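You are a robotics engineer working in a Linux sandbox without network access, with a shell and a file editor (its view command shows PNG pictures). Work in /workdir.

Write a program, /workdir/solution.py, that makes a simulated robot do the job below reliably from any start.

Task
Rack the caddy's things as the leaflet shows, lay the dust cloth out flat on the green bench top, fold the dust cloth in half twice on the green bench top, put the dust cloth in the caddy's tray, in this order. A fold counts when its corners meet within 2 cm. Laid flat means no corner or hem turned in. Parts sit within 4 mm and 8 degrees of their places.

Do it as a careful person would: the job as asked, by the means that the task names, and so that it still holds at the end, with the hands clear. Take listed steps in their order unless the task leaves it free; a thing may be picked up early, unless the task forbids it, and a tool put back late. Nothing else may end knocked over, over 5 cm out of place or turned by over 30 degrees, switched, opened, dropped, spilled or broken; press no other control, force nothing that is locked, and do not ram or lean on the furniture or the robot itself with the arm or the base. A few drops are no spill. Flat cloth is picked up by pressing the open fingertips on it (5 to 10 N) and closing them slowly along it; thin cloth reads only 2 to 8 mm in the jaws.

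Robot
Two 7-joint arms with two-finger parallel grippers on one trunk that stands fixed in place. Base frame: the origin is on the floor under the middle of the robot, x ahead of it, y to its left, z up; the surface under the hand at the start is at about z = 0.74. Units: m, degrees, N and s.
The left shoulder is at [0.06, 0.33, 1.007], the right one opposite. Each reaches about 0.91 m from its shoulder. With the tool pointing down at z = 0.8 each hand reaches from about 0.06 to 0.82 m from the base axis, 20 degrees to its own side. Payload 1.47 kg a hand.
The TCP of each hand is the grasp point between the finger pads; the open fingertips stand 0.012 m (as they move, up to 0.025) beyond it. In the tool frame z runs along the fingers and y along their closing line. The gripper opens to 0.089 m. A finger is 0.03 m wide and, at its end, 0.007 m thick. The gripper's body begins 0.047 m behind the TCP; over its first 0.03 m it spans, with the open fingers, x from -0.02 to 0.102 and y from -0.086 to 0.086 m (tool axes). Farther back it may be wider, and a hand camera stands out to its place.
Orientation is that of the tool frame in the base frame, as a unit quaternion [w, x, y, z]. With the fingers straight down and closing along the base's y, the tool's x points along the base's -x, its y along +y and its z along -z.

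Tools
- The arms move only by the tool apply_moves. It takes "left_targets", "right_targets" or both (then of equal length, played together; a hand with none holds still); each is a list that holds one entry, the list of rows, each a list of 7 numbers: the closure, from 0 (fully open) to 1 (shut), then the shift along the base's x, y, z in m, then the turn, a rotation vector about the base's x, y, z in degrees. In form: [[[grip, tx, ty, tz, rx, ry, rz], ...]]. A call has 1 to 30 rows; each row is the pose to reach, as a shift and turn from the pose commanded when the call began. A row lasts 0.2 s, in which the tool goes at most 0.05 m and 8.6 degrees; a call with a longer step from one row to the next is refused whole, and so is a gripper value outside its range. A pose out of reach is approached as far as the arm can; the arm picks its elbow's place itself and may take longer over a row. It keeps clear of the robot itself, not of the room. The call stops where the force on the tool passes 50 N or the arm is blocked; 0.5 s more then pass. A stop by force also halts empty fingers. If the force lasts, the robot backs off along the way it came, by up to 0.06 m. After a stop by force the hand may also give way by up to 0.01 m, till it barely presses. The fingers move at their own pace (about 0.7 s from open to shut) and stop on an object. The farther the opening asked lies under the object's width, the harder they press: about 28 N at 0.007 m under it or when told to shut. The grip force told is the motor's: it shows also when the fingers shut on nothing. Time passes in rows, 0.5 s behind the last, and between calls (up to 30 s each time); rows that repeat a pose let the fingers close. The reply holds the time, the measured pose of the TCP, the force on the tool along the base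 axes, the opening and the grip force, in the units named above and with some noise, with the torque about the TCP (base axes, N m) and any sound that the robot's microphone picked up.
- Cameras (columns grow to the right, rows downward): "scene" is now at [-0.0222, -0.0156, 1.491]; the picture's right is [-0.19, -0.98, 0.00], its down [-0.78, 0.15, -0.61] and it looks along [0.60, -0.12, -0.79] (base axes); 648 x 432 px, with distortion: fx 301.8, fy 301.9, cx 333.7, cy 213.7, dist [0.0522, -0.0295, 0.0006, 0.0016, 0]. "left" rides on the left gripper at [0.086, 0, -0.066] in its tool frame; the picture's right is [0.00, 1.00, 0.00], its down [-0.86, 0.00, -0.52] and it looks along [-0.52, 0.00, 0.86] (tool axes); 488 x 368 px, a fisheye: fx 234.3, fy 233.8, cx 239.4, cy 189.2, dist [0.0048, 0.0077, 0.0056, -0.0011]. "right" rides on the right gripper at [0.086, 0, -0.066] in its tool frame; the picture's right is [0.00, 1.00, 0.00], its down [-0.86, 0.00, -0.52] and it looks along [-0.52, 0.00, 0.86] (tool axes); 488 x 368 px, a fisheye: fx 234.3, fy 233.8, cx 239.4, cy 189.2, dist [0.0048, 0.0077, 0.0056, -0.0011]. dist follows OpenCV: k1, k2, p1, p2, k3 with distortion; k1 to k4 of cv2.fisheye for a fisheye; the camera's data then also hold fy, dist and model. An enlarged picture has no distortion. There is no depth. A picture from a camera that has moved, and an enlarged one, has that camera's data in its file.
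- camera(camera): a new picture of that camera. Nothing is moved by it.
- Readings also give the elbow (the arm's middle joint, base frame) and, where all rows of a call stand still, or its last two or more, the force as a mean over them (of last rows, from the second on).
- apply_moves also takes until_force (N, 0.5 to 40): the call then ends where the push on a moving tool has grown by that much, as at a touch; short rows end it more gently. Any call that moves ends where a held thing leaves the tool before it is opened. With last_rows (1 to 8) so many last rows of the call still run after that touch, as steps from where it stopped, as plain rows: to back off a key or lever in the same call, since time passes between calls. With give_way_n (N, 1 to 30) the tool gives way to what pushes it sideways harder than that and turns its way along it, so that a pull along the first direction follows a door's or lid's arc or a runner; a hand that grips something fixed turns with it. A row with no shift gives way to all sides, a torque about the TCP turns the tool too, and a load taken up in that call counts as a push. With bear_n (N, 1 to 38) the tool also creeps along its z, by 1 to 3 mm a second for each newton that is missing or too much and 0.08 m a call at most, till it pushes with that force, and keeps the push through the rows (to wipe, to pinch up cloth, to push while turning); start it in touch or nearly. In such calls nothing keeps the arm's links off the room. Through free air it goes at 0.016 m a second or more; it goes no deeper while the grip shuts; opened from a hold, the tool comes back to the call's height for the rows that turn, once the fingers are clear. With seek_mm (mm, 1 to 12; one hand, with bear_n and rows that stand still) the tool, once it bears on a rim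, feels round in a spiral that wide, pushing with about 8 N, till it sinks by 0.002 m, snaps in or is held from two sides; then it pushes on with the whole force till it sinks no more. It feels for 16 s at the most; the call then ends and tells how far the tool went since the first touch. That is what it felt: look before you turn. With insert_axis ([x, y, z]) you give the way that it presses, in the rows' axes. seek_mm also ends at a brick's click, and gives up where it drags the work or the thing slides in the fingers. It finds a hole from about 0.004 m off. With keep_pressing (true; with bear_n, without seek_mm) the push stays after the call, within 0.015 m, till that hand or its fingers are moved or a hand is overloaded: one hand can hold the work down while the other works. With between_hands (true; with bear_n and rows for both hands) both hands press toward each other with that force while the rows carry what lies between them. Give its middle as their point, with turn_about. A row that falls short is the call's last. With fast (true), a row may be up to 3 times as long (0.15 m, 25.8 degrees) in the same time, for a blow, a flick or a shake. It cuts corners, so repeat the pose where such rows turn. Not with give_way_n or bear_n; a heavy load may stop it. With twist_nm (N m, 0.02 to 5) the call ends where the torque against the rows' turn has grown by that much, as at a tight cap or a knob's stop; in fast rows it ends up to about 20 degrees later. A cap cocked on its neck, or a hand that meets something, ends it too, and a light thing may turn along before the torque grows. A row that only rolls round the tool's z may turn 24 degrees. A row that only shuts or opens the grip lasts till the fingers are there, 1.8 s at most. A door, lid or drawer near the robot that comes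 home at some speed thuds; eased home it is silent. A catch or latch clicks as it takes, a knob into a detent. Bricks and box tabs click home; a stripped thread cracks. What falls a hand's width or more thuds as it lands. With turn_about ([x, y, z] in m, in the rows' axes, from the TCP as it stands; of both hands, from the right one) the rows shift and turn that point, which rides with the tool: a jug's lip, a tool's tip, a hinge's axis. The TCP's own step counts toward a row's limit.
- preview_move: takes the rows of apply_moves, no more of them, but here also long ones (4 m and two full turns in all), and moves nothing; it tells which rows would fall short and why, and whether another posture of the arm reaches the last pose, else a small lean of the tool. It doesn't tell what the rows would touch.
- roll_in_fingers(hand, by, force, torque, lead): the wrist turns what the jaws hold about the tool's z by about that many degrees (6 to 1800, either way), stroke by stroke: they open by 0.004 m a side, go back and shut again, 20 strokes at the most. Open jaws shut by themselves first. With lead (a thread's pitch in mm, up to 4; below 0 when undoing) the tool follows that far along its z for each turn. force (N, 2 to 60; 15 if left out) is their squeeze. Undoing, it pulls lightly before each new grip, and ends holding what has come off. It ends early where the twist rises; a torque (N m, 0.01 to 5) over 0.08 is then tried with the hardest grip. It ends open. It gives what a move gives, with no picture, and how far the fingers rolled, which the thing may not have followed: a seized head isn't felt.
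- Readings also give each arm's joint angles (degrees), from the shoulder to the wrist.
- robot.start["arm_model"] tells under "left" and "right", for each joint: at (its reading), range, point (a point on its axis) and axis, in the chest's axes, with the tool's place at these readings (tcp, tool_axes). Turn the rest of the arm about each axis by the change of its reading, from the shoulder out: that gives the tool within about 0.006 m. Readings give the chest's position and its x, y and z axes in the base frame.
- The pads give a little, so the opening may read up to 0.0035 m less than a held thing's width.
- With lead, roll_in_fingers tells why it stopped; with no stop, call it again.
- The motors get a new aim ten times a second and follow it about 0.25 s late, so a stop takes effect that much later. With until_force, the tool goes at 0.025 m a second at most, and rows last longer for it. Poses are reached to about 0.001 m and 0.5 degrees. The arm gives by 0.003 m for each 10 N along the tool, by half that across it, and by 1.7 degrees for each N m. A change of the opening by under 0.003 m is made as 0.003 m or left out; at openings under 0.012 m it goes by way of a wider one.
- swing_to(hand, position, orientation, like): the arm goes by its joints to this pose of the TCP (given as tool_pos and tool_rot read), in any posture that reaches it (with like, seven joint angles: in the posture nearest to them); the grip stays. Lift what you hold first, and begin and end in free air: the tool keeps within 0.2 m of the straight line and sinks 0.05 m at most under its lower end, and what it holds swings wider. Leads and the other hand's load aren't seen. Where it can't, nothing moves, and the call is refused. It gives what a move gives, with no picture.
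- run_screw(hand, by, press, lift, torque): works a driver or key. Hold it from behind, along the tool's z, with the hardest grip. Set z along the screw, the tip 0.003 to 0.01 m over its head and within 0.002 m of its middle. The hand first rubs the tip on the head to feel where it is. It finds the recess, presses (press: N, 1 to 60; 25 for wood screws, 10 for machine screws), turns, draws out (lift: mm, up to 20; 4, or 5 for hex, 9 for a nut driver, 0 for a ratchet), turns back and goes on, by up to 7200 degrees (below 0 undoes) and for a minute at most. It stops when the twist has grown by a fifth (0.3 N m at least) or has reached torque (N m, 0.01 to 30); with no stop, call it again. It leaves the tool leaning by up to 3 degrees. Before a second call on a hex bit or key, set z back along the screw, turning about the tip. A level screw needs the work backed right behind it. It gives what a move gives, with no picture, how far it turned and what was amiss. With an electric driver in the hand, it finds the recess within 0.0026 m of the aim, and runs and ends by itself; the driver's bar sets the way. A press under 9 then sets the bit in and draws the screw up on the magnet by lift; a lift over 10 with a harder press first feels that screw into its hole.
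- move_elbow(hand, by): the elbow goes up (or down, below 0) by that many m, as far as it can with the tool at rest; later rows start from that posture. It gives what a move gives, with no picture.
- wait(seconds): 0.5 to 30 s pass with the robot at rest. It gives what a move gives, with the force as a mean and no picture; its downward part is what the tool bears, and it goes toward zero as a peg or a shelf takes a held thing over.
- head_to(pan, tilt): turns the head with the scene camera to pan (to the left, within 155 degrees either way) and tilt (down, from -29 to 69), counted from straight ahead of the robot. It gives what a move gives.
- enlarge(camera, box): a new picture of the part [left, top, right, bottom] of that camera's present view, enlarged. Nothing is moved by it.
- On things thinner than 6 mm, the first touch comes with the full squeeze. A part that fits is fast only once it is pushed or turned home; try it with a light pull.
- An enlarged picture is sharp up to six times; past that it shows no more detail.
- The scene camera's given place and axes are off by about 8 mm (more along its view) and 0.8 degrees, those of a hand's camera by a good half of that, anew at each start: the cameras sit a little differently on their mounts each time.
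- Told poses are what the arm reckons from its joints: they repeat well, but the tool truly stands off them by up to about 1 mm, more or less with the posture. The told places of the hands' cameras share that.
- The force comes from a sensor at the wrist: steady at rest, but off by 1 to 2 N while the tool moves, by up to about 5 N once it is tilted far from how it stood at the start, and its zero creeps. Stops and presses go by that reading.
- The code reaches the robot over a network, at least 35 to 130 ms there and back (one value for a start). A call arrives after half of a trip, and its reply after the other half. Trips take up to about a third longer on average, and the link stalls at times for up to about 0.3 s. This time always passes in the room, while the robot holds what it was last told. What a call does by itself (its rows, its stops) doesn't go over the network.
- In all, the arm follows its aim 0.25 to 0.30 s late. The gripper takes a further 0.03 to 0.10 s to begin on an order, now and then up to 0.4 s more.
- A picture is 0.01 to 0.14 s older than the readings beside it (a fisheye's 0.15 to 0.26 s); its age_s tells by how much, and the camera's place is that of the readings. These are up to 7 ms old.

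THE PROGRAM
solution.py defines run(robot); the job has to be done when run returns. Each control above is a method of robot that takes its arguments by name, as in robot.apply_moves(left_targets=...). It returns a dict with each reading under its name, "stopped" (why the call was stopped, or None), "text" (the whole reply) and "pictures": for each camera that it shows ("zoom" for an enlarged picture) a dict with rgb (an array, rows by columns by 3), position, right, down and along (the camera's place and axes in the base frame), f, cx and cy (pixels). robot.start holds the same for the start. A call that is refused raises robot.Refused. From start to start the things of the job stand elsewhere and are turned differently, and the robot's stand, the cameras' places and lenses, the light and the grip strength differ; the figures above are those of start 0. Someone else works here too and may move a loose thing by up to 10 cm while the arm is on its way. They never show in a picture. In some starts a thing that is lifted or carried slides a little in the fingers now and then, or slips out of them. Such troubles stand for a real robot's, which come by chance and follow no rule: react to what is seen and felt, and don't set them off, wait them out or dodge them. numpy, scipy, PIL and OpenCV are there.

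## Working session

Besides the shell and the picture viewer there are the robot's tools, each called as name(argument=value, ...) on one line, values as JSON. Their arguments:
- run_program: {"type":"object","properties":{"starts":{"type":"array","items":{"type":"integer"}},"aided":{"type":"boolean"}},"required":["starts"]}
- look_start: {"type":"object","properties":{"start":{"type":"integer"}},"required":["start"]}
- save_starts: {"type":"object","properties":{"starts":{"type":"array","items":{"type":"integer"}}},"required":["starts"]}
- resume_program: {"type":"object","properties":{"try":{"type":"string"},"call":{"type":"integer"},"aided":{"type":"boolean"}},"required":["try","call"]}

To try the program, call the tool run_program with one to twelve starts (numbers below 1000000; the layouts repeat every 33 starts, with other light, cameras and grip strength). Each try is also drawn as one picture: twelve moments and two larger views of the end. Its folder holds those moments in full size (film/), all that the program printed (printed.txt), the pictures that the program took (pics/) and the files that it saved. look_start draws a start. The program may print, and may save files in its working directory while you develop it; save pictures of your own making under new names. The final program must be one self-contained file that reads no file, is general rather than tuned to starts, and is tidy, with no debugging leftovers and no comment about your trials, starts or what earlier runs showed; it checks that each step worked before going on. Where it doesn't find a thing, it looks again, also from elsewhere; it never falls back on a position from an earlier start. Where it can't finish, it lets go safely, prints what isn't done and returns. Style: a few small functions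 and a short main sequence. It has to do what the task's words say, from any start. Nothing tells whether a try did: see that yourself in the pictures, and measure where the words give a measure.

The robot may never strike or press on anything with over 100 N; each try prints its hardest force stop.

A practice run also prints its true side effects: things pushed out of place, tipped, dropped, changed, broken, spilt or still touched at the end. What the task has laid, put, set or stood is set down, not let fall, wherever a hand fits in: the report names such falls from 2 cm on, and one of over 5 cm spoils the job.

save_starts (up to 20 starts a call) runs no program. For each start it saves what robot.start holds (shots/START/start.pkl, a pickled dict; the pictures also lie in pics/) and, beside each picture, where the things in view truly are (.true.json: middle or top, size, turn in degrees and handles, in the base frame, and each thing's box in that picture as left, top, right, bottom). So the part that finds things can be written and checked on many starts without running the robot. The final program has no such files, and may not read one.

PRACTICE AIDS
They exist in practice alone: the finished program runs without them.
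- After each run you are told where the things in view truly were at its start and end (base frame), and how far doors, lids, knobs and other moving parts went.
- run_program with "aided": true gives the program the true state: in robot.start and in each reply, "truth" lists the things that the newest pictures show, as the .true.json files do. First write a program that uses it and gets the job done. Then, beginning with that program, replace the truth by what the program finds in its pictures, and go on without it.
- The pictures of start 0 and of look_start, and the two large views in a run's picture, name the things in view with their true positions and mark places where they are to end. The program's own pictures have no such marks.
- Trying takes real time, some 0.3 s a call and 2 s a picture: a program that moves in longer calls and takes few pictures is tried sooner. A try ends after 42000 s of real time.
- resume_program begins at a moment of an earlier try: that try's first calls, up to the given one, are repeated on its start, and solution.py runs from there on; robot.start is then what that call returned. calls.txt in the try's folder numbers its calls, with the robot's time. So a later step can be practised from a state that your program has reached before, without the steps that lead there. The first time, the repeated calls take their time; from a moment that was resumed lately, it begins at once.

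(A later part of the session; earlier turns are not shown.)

run_program(starts=[21,104,6,127,112,43,52,138,68,81,185,172], aided=true)

```text
start 21: the program ran to its end; ended at 234 s after 117 calls; force stops 0; side effects: none; picture: runs/020_start21/film.png
truly, at the start (base frame, m): blue tester pot middle [0.635, -0.641, 0.774], turned 32.0 degrees; green tester pot middle [0.556, -0.518, 0.774], turned 32.0 degrees; red tester pot middle [0.68, -0.44, 0.774], turned 32.0 degrees; roller sleeve middle [0.719, -0.501, 0.796], turned -58.0 degrees; roller sleeve middle [0.758, -0.563, 0.796], turned -58.0 degrees; yellow edging tape middle [0.636, -0.506, 0.758], turned -58.0 degrees; purple edging tape middle [0.679, -0.574, 0.758], turned -58.0 degrees; sanding sponge middle [0.595, -0.579, 0.783], turned -148.0 degrees; dust cloth middle [0.609, 0.321, 0.757], its own corners [[0.723, 0.427, 0.745], [0.513, 0.425, 0.745], [0.482, 0.224, 0.755], [0.71, 0.219, 0.745]], 42% lying open; green bench top top [0.771, -0.02, 0.74], turned -90.0 degrees; caddy's tray top [0.657, -0.54, 0.746], turned -58.0 degrees
truly, at the end (base frame, m): blue tester pot middle [0.635, -0.641, 0.774], turned 32.0 degrees; green tester pot middle [0.556, -0.518, 0.774], turned 32.0 degrees; red tester pot middle [0.68, -0.44, 0.774], turned 32.0 degrees; roller sleeve middle [0.719, -0.501, 0.796], turned -58.0 degrees; roller sleeve middle [0.758, -0.563, 0.796], turned -58.0 degrees; yellow edging tape middle [0.636, -0.506, 0.758], turned -58.0 degrees; purple edging tape middle [0.679, -0.574, 0.758], turned -58.0 degrees; sanding sponge middle [0.595, -0.579, 0.783], turned -148.0 degrees; dust cloth middle [0.629, -0.035, 0.756], its own corners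 [[0.621, 0.0, 0.741], [0.55, -0.033, 0.741], [0.525, 0.029, 0.741], [0.531, 0.036, 0.742]], 25% lying open; green bench top top [0.771, -0.02, 0.74], turned -90.0 degrees; caddy's tray top [0.657, -0.54, 0.746], turned -58.0 degrees; cloth tray middle [0.609, 0.319, 0.748], turned -91.0 degrees; leaflet middle [0.919, -0.005, 0.873], turned -89.0 degrees

start 104: the program ran to its end; ended at 168 s after 87 calls; force stops 0; side effects: dust cloth is still touched; picture: runs/020_start104/film.png
truly, at the start (base frame, m): blue tester pot middle [0.785, -0.399, 0.774], turned 158.0 degrees; green tester pot middle [0.731, -0.534, 0.774], turned 158.0 degrees; red tester pot middle [0.595, -0.481, 0.774], turned 158.0 degrees; roller sleeve middle [0.622, -0.413, 0.796], turned 68.0 degrees; roller sleeve middle [0.649, -0.345, 0.796], turned 68.0 degrees; yellow edging tape middle [0.675, -0.477, 0.758], turned 68.0 degrees; purple edging tape middle [0.705, -0.402, 0.758], turned 68.0 degrees; sanding sponge middle [0.758, -0.467, 0.783], turned -22.0 degrees; dust cloth middle [0.604, 0.392, 0.757], its own corners [[0.714, 0.502, 0.745], [0.504, 0.492, 0.745], [0.481, 0.29, 0.755], [0.708, 0.293, 0.745]], 42% lying open; green bench top top [0.671, 0.03, 0.74], turned -90.0 degrees; caddy's tray top [0.69, -0.44, 0.746], turned 68.0 degrees
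truly, at the end (base frame, m): blue tester pot middle [0.785, -0.399, 0.774], turned 158.0 degrees; green tester pot middle [0.731, -0.534, 0.774], turned 158.0 degrees; red tester pot middle [0.595, -0.481, 0.774], turned 158.0 degrees; roller sleeve middle [0.622, -0.413, 0.796], turned 68.0 degrees; roller sleeve middle [0.649, -0.345, 0.796], turned 68.0 degrees; yellow edging tape middle [0.675, -0.477, 0.758], turned 68.0 degrees; purple edging tape middle [0.705, -0.402, 0.758], turned 68.0 degrees; sanding sponge middle [0.758, -0.467, 0.783], turned -22.0 degrees; dust cloth middle [0.414, -0.042, 0.744], its own corners [[0.368, 0.144, 0.741], [0.364, 0.133, 0.743], [0.328, -0.196, 0.724], [0.324, -0.187, 0.718]], 47% lying open; green bench top top [0.671, 0.03, 0.74], turned -90.0 degrees; caddy's tray top [0.69, -0.44, 0.746], turned 68.0 degrees; paint caddy middle [0.637, -0.419, 0.775], turned 68.0 degrees; leaflet middle [0.799, 0.004, 0.873], turned -86.0 degrees

start 6: the program ran to its end; ended at 169 s after 87 calls; force stops 0; side effects: dust cloth is still touched; picture: runs/020_start6/film.png
truly, at the start (base frame, m): blue tester pot middle [0.44, -0.435, 0.774], turned -36.0 degrees; green tester pot middle [0.525, -0.317, 0.774], turned -36.0 degrees; red tester pot middle [0.644, -0.402, 0.774], turned -36.0 degrees; roller sleeve middle [0.601, -0.461, 0.796], turned -126.0 degrees; roller sleeve middle [0.559, -0.52, 0.796], turned -126.0 degrees; yellow edging tape middle [0.565, -0.386, 0.758], turned -126.0 degrees; purple edging tape middle [0.518, -0.451, 0.758], turned -126.0 degrees; sanding sponge middle [0.483, -0.376, 0.783], turned 144.0 degrees; dust cloth middle [0.55, 0.362, 0.757], its own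 corners [[0.678, 0.452, 0.745], [0.469, 0.479, 0.745], [0.412, 0.283, 0.755], [0.636, 0.247, 0.745]], 43% lying open; green bench top top [0.671, -0.02, 0.74], turned -90.0 degrees; caddy's tray top [0.542, -0.419, 0.746], turned -126.0 degrees; paint caddy middle [0.588, -0.452, 0.775], turned -126.0 degrees; leaflet middle [0.83, -0.012, 0.873], turned -91.0 degrees; cloth tray middle [0.55, 0.36, 0.748], turned -98.0 degrees
truly, at the end (base frame, m): blue tester pot middle [0.44, -0.435, 0.774], turned -36.0 degrees; green tester pot middle [0.525, -0.317, 0.774], turned -36.0 degrees; red tester pot middle [0.644, -0.402, 0.774], turned -36.0 degrees; roller sleeve middle [0.601, -0.461, 0.796], turned -126.0 degrees; roller sleeve middle [0.559, -0.52, 0.796], turned -126.0 degrees; yellow edging tape middle [0.565, -0.386, 0.758], turned -126.0 degrees; purple edging tape middle [0.518, -0.451, 0.758], turned -126.0 degrees; sanding sponge middle [0.483, -0.376, 0.783], turned 144.0 degrees; dust cloth middle [0.42, -0.049, 0.743], its own corners [[0.371, 0.138, 0.741], [0.366, 0.126, 0.743], [0.331, -0.208, 0.742], [0.323, -0.197, 0.733]], 48% lying open; green bench top top [0.671, -0.02, 0.74], turned -90.0 degrees; caddy's tray top [0.542, -0.419, 0.746], turned -126.0 degrees; paint caddy middle [0.588, -0.452, 0.775], turned -126.0 degrees; leaflet middle [0.83, -0.012, 0.873], turned -91.0 degrees

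start 127: the program ran to its end; ended at 236 s after 111 calls; force stops 0; side effects: dust cloth is still touched; picture: runs/020_start127/film.png
truly, at the start (base frame, m): blue tester pot middle [0.708, -0.55, 0.774], turned 101.0 degrees; green tester pot middle [0.565, -0.579, 0.774], turned 101.0 degrees; red tester pot middle [0.536, -0.435, 0.774], turned 101.0 degrees; roller sleeve middle [0.608, -0.421, 0.796], turned 11.0 degrees; roller sleeve middle [0.68, -0.407, 0.796], turned 11.0 degrees; yellow edging tape middle [0.583, -0.501, 0.758], turned 11.0 degrees; purple edging tape middle [0.662, -0.485, 0.758], turned 11.0 degrees; sanding sponge middle [0.637, -0.564, 0.783], turned -79.0 degrees; dust cloth middle [0.626, 0.422, 0.757], its own corners [[0.735, 0.534, 0.745], [0.525, 0.522, 0.745], [0.504, 0.319, 0.755], [0.732, 0.325, 0.745]], 43% lying open; green bench top top [0.721, 0.08, 0.74], turned -90.0 degrees; caddy's tray top [0.622, -0.493, 0.746], turned 11.0 degrees
truly, at the end (base frame, m): blue tester pot middle [0.708, -0.55, 0.774], turned 101.0 degrees; green tester pot middle [0.565, -0.579, 0.774], turned 101.0 degrees; red tester pot middle [0.536, -0.435, 0.774], turned 101.0 degrees; roller sleeve middle [0.608, -0.421, 0.796], turned 11.0 degrees; roller sleeve middle [0.68, -0.407, 0.796], turned 11.0 degrees; yellow edging tape middle [0.583, -0.501, 0.758], turned 11.0 degrees; purple edging tape middle [0.662, -0.485, 0.758], turned 11.0 degrees; sanding sponge middle [0.637, -0.564, 0.783], turned -79.0 degrees; dust cloth middle [0.565, -0.053, 0.746], its own corners [[0.735, 0.124, 0.741], [0.441, 0.115, 0.751], [0.44, -0.218, 0.751], [0.734, -0.208, 0.741]], 91% lying open; green bench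 top top [0.721, 0.08, 0.74], turned -90.0 degrees; caddy's tray top [0.622, -0.493, 0.746], turned 11.0 degrees; paint caddy middle [0.611, -0.437, 0.775], turned 11.0 degrees; cloth tray middle [0.626, 0.42, 0.748], turned -88.0 degrees; leaflet middle [0.843, 0.055, 0.873], turned -98.0 degrees

start 112: the program ran to its end; ended at 262 s after 128 calls; force stops 0; side effects: none; picture: runs/020_start112/film.png
truly, at the start (base frame, m): blue tester pot middle [0.576, -0.315, 0.774], turned -71.0 degrees; green tester pot middle [0.714, -0.267, 0.774], turned -71.0 degrees; red tester pot middle [0.762, -0.405, 0.774], turned -71.0 degrees; roller sleeve middle [0.693, -0.429, 0.796], turned -161.0 degrees; roller sleeve middle [0.624, -0.453, 0.796], turned -161.0 degrees; yellow edging tape middle [0.707, -0.347, 0.758], turned -161.0 degrees; purple edging tape middle [0.631, -0.373, 0.758], turned -161.0 degrees; sanding sponge middle [0.645, -0.291, 0.783], turned 109.0 degrees; dust cloth middle [0.717, 0.252, 0.757], its own corners [[0.839, 0.35, 0.745], [0.629, 0.364, 0.745], [0.583, 0.165, 0.755], [0.81, 0.142, 0.745]], 43% lying open; green bench top top [0.821, -0.02, 0.74], turned -90.0 degrees; caddy's tray top [0.669, -0.36, 0.746], turned -161.0 degrees
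truly, at the end (base frame, m): blue tester pot middle [0.574, -0.354, 0.774], turned -69.0 degrees; green tester pot middle [0.709, -0.3, 0.774], turned -69.0 degrees; red tester pot middle [0.761, -0.433, 0.774], turned -68.0 degrees; roller sleeve middle [0.693, -0.463, 0.796], turned -158.0 degrees; roller sleeve middle [0.625, -0.49, 0.796], turned -159.0 degrees; yellow edging tape middle [0.704, -0.379, 0.758], turned -158.0 degrees; purple edging tape middle [0.63, -0.41, 0.758], turned -159.0 degrees; sanding sponge middle [0.642, -0.329, 0.783], turned 112.0 degrees; dust cloth middle [0.662, -0.064, 0.746], its own corners [[0.598, 0.016, 0.741], [0.596, 0.012, 0.742], [0.595, 0.041, 0.741], [0.596, 0.029, 0.744]], 27% lying open; green bench top top [0.821, -0.02, 0.74], turned -90.0 degrees; caddy's tray top [0.667, -0.396, 0.746], turned -159.0 degrees; leaflet middle [1.0, -0.018, 0.873], turned -83.0 degrees

start 43: the program ran to its end; ended at 240 s after 118 calls; force stops 0; side effects: none; picture: runs/020_start43/film.png
truly, at the start (base frame, m): blue tester pot middle [0.452, -0.516, 0.774], turned -1.0 degrees; green tester pot middle [0.454, -0.37, 0.774], turned -1.0 degrees; red tester pot middle [0.6, -0.372, 0.774], turned -1.0 degrees; roller sleeve middle [0.599, -0.445, 0.796], turned -91.0 degrees; roller sleeve middle [0.598, -0.518, 0.796], turned -91.0 degrees; yellow edging tape middle [0.527, -0.404, 0.758], turned -91.0 degrees; purple edging tape middle [0.526, -0.484, 0.758], turned -91.0 degrees; sanding sponge middle [0.453, -0.443, 0.783], turned 179.0 degrees; dust cloth middle [0.587, 0.28, 0.757], its own corners [[0.711, 0.376, 0.745], [0.501, 0.393, 0.745], [0.452, 0.195, 0.755], [0.678, 0.169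, 0.745]], 42% lying open; green bench top top [0.721, -0.02, 0.74], turned -90.0 degrees; caddy's tray top [0.526, -0.444, 0.746], turned -91.0 degrees; cloth tray middle [0.587, 0.278, 0.748], turned -96.0 degrees; leaflet middle [0.862, -0.042, 0.873], turned -93.0 degrees
truly, at the end (base frame, m): blue tester pot middle [0.452, -0.516, 0.774], turned -1.0 degrees; green tester pot middle [0.454, -0.37, 0.774], turned -1.0 degrees; red tester pot middle [0.6, -0.372, 0.774], turned -1.0 degrees; roller sleeve middle [0.599, -0.445, 0.796], turned -91.0 degrees; roller sleeve middle [0.598, -0.518, 0.796], turned -91.0 degrees; yellow edging tape middle [0.527, -0.404, 0.758], turned -91.0 degrees; purple edging tape middle [0.526, -0.484, 0.758], turned -91.0 degrees; sanding sponge middle [0.453, -0.443, 0.783], turned 179.0 degrees; dust cloth middle [0.577, -0.045, 0.76], its own corners [[0.625, 0.036, 0.741], [0.692, -0.038, 0.741], [0.493, 0.039, 0.741], [0.468, 0.03, 0.748]], 23% lying open; green bench top top [0.721, -0.02, 0.74], turned -90.0 degrees; caddy's tray top [0.526, -0.444, 0.746], turned -91.0 degrees; cloth tray middle [0.595, 0.282, 0.748], turned -93.0 degrees; leaflet middle [0.862, -0.042, 0.873], turned -93.0 degrees

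start 52: the program ran to its end; ended at 261 s after 129 calls; force stops 0; side effects: none; picture: runs/020_start52/film.png
truly, at the start (base frame, m): blue tester pot middle [0.523, -0.328, 0.774], turned -118.0 degrees; green tester pot middle [0.652, -0.396, 0.774], turned -118.0 degrees; red tester pot middle [0.584, -0.525, 0.774], turned -118.0 degrees; roller sleeve middle [0.52, -0.491, 0.796], turned 152.0 degrees; roller sleeve middle [0.455, -0.457, 0.796], turned 152.0 degrees; yellow edging tape middle [0.589, -0.445, 0.758], turned 152.0 degrees; purple edging tape middle [0.518, -0.408, 0.758], turned 152.0 degrees; sanding sponge middle [0.588, -0.362, 0.783], turned 62.0 degrees; dust cloth middle [0.611, 0.32, 0.757], its own corners [[0.735, 0.415, 0.745], [0.525, 0.434, 0.745], [0.475, 0.236, 0.755], [0.701, 0.208, 0.745]], 43% lying open; green bench top top [0.771, -0.02, 0.74], turned -90.0 degrees; caddy's tray top [0.554, -0.427, 0.746], turned 152.0 degrees; paint caddy middle [0.527, -0.477, 0.775], turned 152.0 degrees
truly, at the end (base frame, m): blue tester pot middle [0.523, -0.328, 0.774], turned -118.0 degrees; green tester pot middle [0.652, -0.396, 0.774], turned -118.0 degrees; red tester pot middle [0.584, -0.525, 0.774], turned -118.0 degrees; roller sleeve middle [0.52, -0.491, 0.796], turned 152.0 degrees; roller sleeve middle [0.455, -0.457, 0.796], turned 152.0 degrees; yellow edging tape middle [0.589, -0.445, 0.758], turned 152.0 degrees; purple edging tape middle [0.518, -0.408, 0.758], turned 152.0 degrees; sanding sponge middle [0.588, -0.362, 0.783], turned 62.0 degrees; dust cloth middle [0.603, -0.037, 0.754], its own corners [[0.521, 0.019, 0.742], [0.521, 0.015, 0.746], [0.537, 0.038, 0.741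], [0.538, 0.035, 0.747]], 20% lying open; green bench top top [0.771, -0.02, 0.74], turned -90.0 degrees; caddy's tray top [0.554, -0.427, 0.746], turned 152.0 degrees; cloth tray middle [0.611, 0.318, 0.748], turned -96.0 degrees; leaflet middle [0.895, -0.06, 0.873], turned -87.0 degrees

start 138: the program ran to its end; ended at 143 s after 71 calls; force stops 0; side effects: none; picture: runs/020_start138/film.png
truly, at the start (base frame, m): blue tester pot middle [0.44, -0.435, 0.774], turned -36.0 degrees; green tester pot middle [0.525, -0.317, 0.774], turned -36.0 degrees; red tester pot middle [0.644, -0.402, 0.774], turned -36.0 degrees; roller sleeve middle [0.601, -0.461, 0.796], turned -126.0 degrees; roller sleeve middle [0.559, -0.52, 0.796], turned -126.0 degrees; yellow edging tape middle [0.565, -0.386, 0.758], turned -126.0 degrees; purple edging tape middle [0.518, -0.451, 0.758], turned -126.0 degrees; sanding sponge middle [0.483, -0.376, 0.783], turned 144.0 degrees; dust cloth middle [0.55, 0.362, 0.757], its own corners [[0.678, 0.452, 0.745], [0.469, 0.479, 0.745], [0.412, 0.283, 0.755], [0.636, 0.247, 0.745]], 43% lying open; green bench top top [0.671, -0.02, 0.74], turned -90.0 degrees; caddy's tray top [0.542, -0.419, 0.746], turned -126.0 degrees; leaflet middle [0.83, -0.012, 0.873], turned -91.0 degrees
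truly, at the end (base frame, m): blue tester pot middle [0.44, -0.435, 0.774], turned -36.0 degrees; green tester pot middle [0.525, -0.317, 0.774], turned -36.0 degrees; red tester pot middle [0.644, -0.402, 0.774], turned -36.0 degrees; roller sleeve middle [0.601, -0.461, 0.796], turned -126.0 degrees; roller sleeve middle [0.559, -0.52, 0.796], turned -126.0 degrees; yellow edging tape middle [0.565, -0.386, 0.758], turned -126.0 degrees; purple edging tape middle [0.518, -0.451, 0.758], turned -126.0 degrees; sanding sponge middle [0.483, -0.376, 0.783], turned 144.0 degrees; dust cloth middle [0.421, -0.049, 0.742], its own corners [[0.36, 0.143, 0.741], [0.358, 0.122, 0.743], [0.332, -0.213, 0.741], [0.32, -0.196, 0.737]], 53% lying open; green bench top top [0.671, -0.02, 0.74], turned -90.0 degrees; caddy's tray top [0.542, -0.419, 0.746], turned -126.0 degrees; cloth tray middle [0.55, 0.36, 0.748], turned -98.0 degrees; leaflet middle [0.83, -0.012, 0.873], turned -91.0 degrees

start 68: the program ran to its end; ended at 247 s after 121 calls; force stops 0; side effects: none; picture: runs/020_start68/film.png
truly, at the start (base frame, m): blue tester pot middle [0.77, -0.357, 0.774], turned 174.0 degrees; green tester pot middle [0.755, -0.502, 0.774], turned 174.0 degrees; red tester pot middle [0.61, -0.487, 0.774], turned 174.0 degrees; roller sleeve middle [0.617, -0.414, 0.796], turned 84.0 degrees; roller sleeve middle [0.624, -0.342, 0.796], turned 84.0 degrees; yellow edging tape middle [0.686, -0.462, 0.758], turned 84.0 degrees; purple edging tape middle [0.694, -0.382, 0.758], turned 84.0 degrees; sanding sponge middle [0.762, -0.429, 0.783], turned -6.0 degrees; dust cloth middle [0.575, 0.127, 0.757], its own corners [[0.709, 0.207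, 0.745], [0.502, 0.249, 0.745], [0.431, 0.058, 0.755], [0.652, 0.006, 0.745]], 43% lying open; green bench top top [0.721, -0.12, 0.74], turned -90.0 degrees; caddy's tray top [0.69, -0.422, 0.746], turned 84.0 degrees; cloth tray middle [0.575, 0.125, 0.748], turned -103.0 degrees; paint caddy middle [0.633, -0.416, 0.775], turned 84.0 degrees
truly, at the end (base frame, m): blue tester pot middle [0.76, -0.465, 0.774], turned 177.0 degrees; green tester pot middle [0.757, -0.616, 0.774], turned 178.0 degrees; red tester pot middle [0.609, -0.604, 0.774], turned 172.0 degrees; roller sleeve middle [0.617, -0.533, 0.796], turned 85.0 degrees; roller sleeve middle [0.622, -0.457, 0.796], turned 86.0 degrees; yellow edging tape middle [0.684, -0.577, 0.758], turned 87.0 degrees; purple edging tape middle [0.687, -0.493, 0.758], turned 87.0 degrees; sanding sponge middle [0.759, -0.545, 0.783], turned -4.0 degrees; dust cloth middle [0.55, -0.188, 0.747], its own corners [[0.462, -0.123, 0.741], [0.465, -0.127, 0.743], [0.467, -0.11, 0.741], [0.469, -0.115, 0.746]], 25% lying open; green bench top top [0.721, -0.12, 0.74], turned -90.0 degrees; caddy's tray top [0.689, -0.545, 0.746], turned 83.0 degrees

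start 81: the program ran to its end; ended at 229 s after 110 calls; force stops 0; side effects: none; picture: runs/020_start81/film.png
truly, at the start (base frame, m): blue tester pot middle [0.752, -0.393, 0.774], turned -179.0 degrees; green tester pot middle [0.754, -0.539, 0.774], turned -179.0 degrees; red tester pot middle [0.608, -0.541, 0.774], turned -179.0 degrees; roller sleeve middle [0.607, -0.468, 0.796], turned 91.0 degrees; roller sleeve middle [0.606, -0.395, 0.796], turned 91.0 degrees; yellow edging tape middle [0.681, -0.507, 0.758], turned 91.0 degrees; purple edging tape middle [0.68, -0.427, 0.758], turned 91.0 degrees; sanding sponge middle [0.753, -0.466, 0.783], turned 1.0 degrees; dust cloth middle [0.623, 0.201, 0.757], its own corners [[0.721, 0.323, 0.745], [0.512, 0.29, 0.745], [0.511, 0.086, 0.755], [0.737, 0.114, 0.745]], 43% lying open; green bench top top [0.771, -0.12, 0.74], turned -90.0 degrees; caddy's tray top [0.68, -0.467, 0.746], turned 91.0 degrees; cloth tray middle [0.623, 0.199, 0.748], turned -82.0 degrees
truly, at the end (base frame, m): blue tester pot middle [0.752, -0.393, 0.774], turned -179.0 degrees; green tester pot middle [0.754, -0.539, 0.774], turned -179.0 degrees; red tester pot middle [0.608, -0.541, 0.774], turned -179.0 degrees; roller sleeve middle [0.607, -0.468, 0.796], turned 91.0 degrees; roller sleeve middle [0.606, -0.395, 0.796], turned 91.0 degrees; yellow edging tape middle [0.681, -0.507, 0.758], turned 91.0 degrees; purple edging tape middle [0.68, -0.427, 0.758], turned 91.0 degrees; sanding sponge middle [0.753, -0.466, 0.783], turned 1.0 degrees; dust cloth middle [0.617, -0.125, 0.749], its own corners [[0.538, -0.06, 0.741], [0.536, -0.071, 0.743], [0.533, -0.051, 0.741], [0.539,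 -0.057, 0.745]], 24% lying open; green bench top top [0.771, -0.12, 0.74], turned -90.0 degrees; caddy's tray top [0.68, -0.467, 0.746], turned 91.0 degrees; leaflet middle [0.91, -0.069, 0.873], turned -85.0 degrees; cloth tray middle [0.623, 0.199, 0.748], turned -82.0 degrees

start 185: the program ran to its end; ended at 222 s after 111 calls; force stops 0; side effects: none; picture: runs/020_start185/film.png
truly, at the start (base frame, m): blue tester pot middle [0.787, -0.318, 0.774], turned 178.0 degrees; green tester pot middle [0.781, -0.463, 0.774], turned 178.0 degrees; red tester pot middle [0.636, -0.458, 0.774], turned 178.0 degrees; roller sleeve middle [0.638, -0.385, 0.796], turned 88.0 degrees; roller sleeve middle [0.641, -0.312, 0.796], turned 88.0 degrees; yellow edging tape middle [0.71, -0.428, 0.758], turned 88.0 degrees; purple edging tape middle [0.713, -0.348, 0.758], turned 88.0 degrees; sanding sponge middle [0.784, -0.39, 0.783], turned -2.0 degrees; dust cloth middle [0.533, 0.374, 0.757], its own corners [[0.66, 0.465, 0.745], [0.451, 0.49, 0.745], [0.394, 0.294, 0.755], [0.619, 0.26, 0.745]], 43% lying open; green bench top top [0.671, 0.03, 0.74], turned -90.0 degrees; caddy's tray top [0.711, -0.388, 0.746], turned 88.0 degrees; cloth tray middle [0.533, 0.372, 0.748], turned -98.0 degrees; leaflet middle [0.797, 0.143, 0.873], turned -91.0 degrees
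truly, at the end (base frame, m): blue tester pot middle [0.787, -0.318, 0.774], turned 178.0 degrees; green tester pot middle [0.781, -0.463, 0.774], turned 178.0 degrees; red tester pot middle [0.636, -0.458, 0.774], turned 178.0 degrees; roller sleeve middle [0.638, -0.385, 0.796], turned 88.0 degrees; roller sleeve middle [0.641, -0.312, 0.796], turned 88.0 degrees; yellow edging tape middle [0.71, -0.428, 0.758], turned 88.0 degrees; purple edging tape middle [0.713, -0.348, 0.758], turned 88.0 degrees; sanding sponge middle [0.784, -0.39, 0.783], turned -2.0 degrees; dust cloth middle [0.52, -0.032, 0.747], its own corners [[0.444, 0.04, 0.742], [0.444, 0.034, 0.744], [0.458, 0.039, 0.741], [0.444, 0.055, 0.754]], 27% lying open; green bench top top [0.671, 0.03, 0.74], turned -90.0 degrees; caddy's tray top [0.711, -0.388, 0.746], turned 88.0 degrees; cloth tray middle [0.533, 0.372, 0.748], turned -98.0 degrees; leaflet middle [0.797, 0.143, 0.873], turned -91.0 degrees

start 172: the program ran to its end; ended at 221 s after 109 calls; force stops 0; side effects: none; picture: runs/020_start172/film.png
truly, at the start (base frame, m): blue tester pot middle [0.424, -0.289, 0.774], turned -80.0 degrees; green tester pot middle [0.568, -0.265, 0.774], turned -80.0 degrees; red tester pot middle [0.592, -0.409, 0.774], turned -80.0 degrees; roller sleeve middle [0.52, -0.421, 0.796], turned -170.0 degrees; roller sleeve middle [0.448, -0.433, 0.796], turned -170.0 degrees; yellow edging tape middle [0.547, -0.342, 0.758], turned -170.0 degrees; purple edging tape middle [0.468, -0.355, 0.758], turned -170.0 degrees; sanding sponge middle [0.496, -0.277, 0.783], turned 100.0 degrees; dust cloth middle [0.6, 0.289, 0.757], its own corners [[0.718, 0.391,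 0.745], [0.507, 0.397, 0.745], [0.469, 0.197, 0.755], [0.697, 0.183, 0.745]], 42% lying open; green bench top top [0.671, -0.02, 0.74], turned -90.0 degrees; caddy's tray top [0.508, -0.349, 0.746], turned -170.0 degrees; paint caddy middle [0.517, -0.405, 0.775], turned -170.0 degrees
truly, at the end (base frame, m): blue tester pot middle [0.424, -0.289, 0.774], turned -80.0 degrees; green tester pot middle [0.568, -0.265, 0.774], turned -80.0 degrees; red tester pot middle [0.592, -0.409, 0.774], turned -80.0 degrees; roller sleeve middle [0.52, -0.421, 0.796], turned -170.0 degrees; roller sleeve middle [0.448, -0.433, 0.796], turned -170.0 degrees; yellow edging tape middle [0.547, -0.342, 0.758], turned -170.0 degrees; purple edging tape middle [0.468, -0.355, 0.758], turned -170.0 degrees; sanding sponge middle [0.496, -0.277, 0.783], turned 100.0 degrees; dust cloth middle [0.501, -0.014, 0.744], its own corners [[0.424, 0.067, 0.741], [0.424, 0.061, 0.743], [0.432, 0.082, 0.741], [0.428, 0.074, 0.747]], 28% lying open; green bench top top [0.671, -0.02, 0.74], turned -90.0 degrees; caddy's tray top [0.508, -0.349, 0.746], turned -170.0 degrees; cloth tray middle [0.6, 0.287, 0.748], turned -93.0 degrees; leaflet middle [0.808, -0.07, 0.873], turned -95.0 degrees
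```

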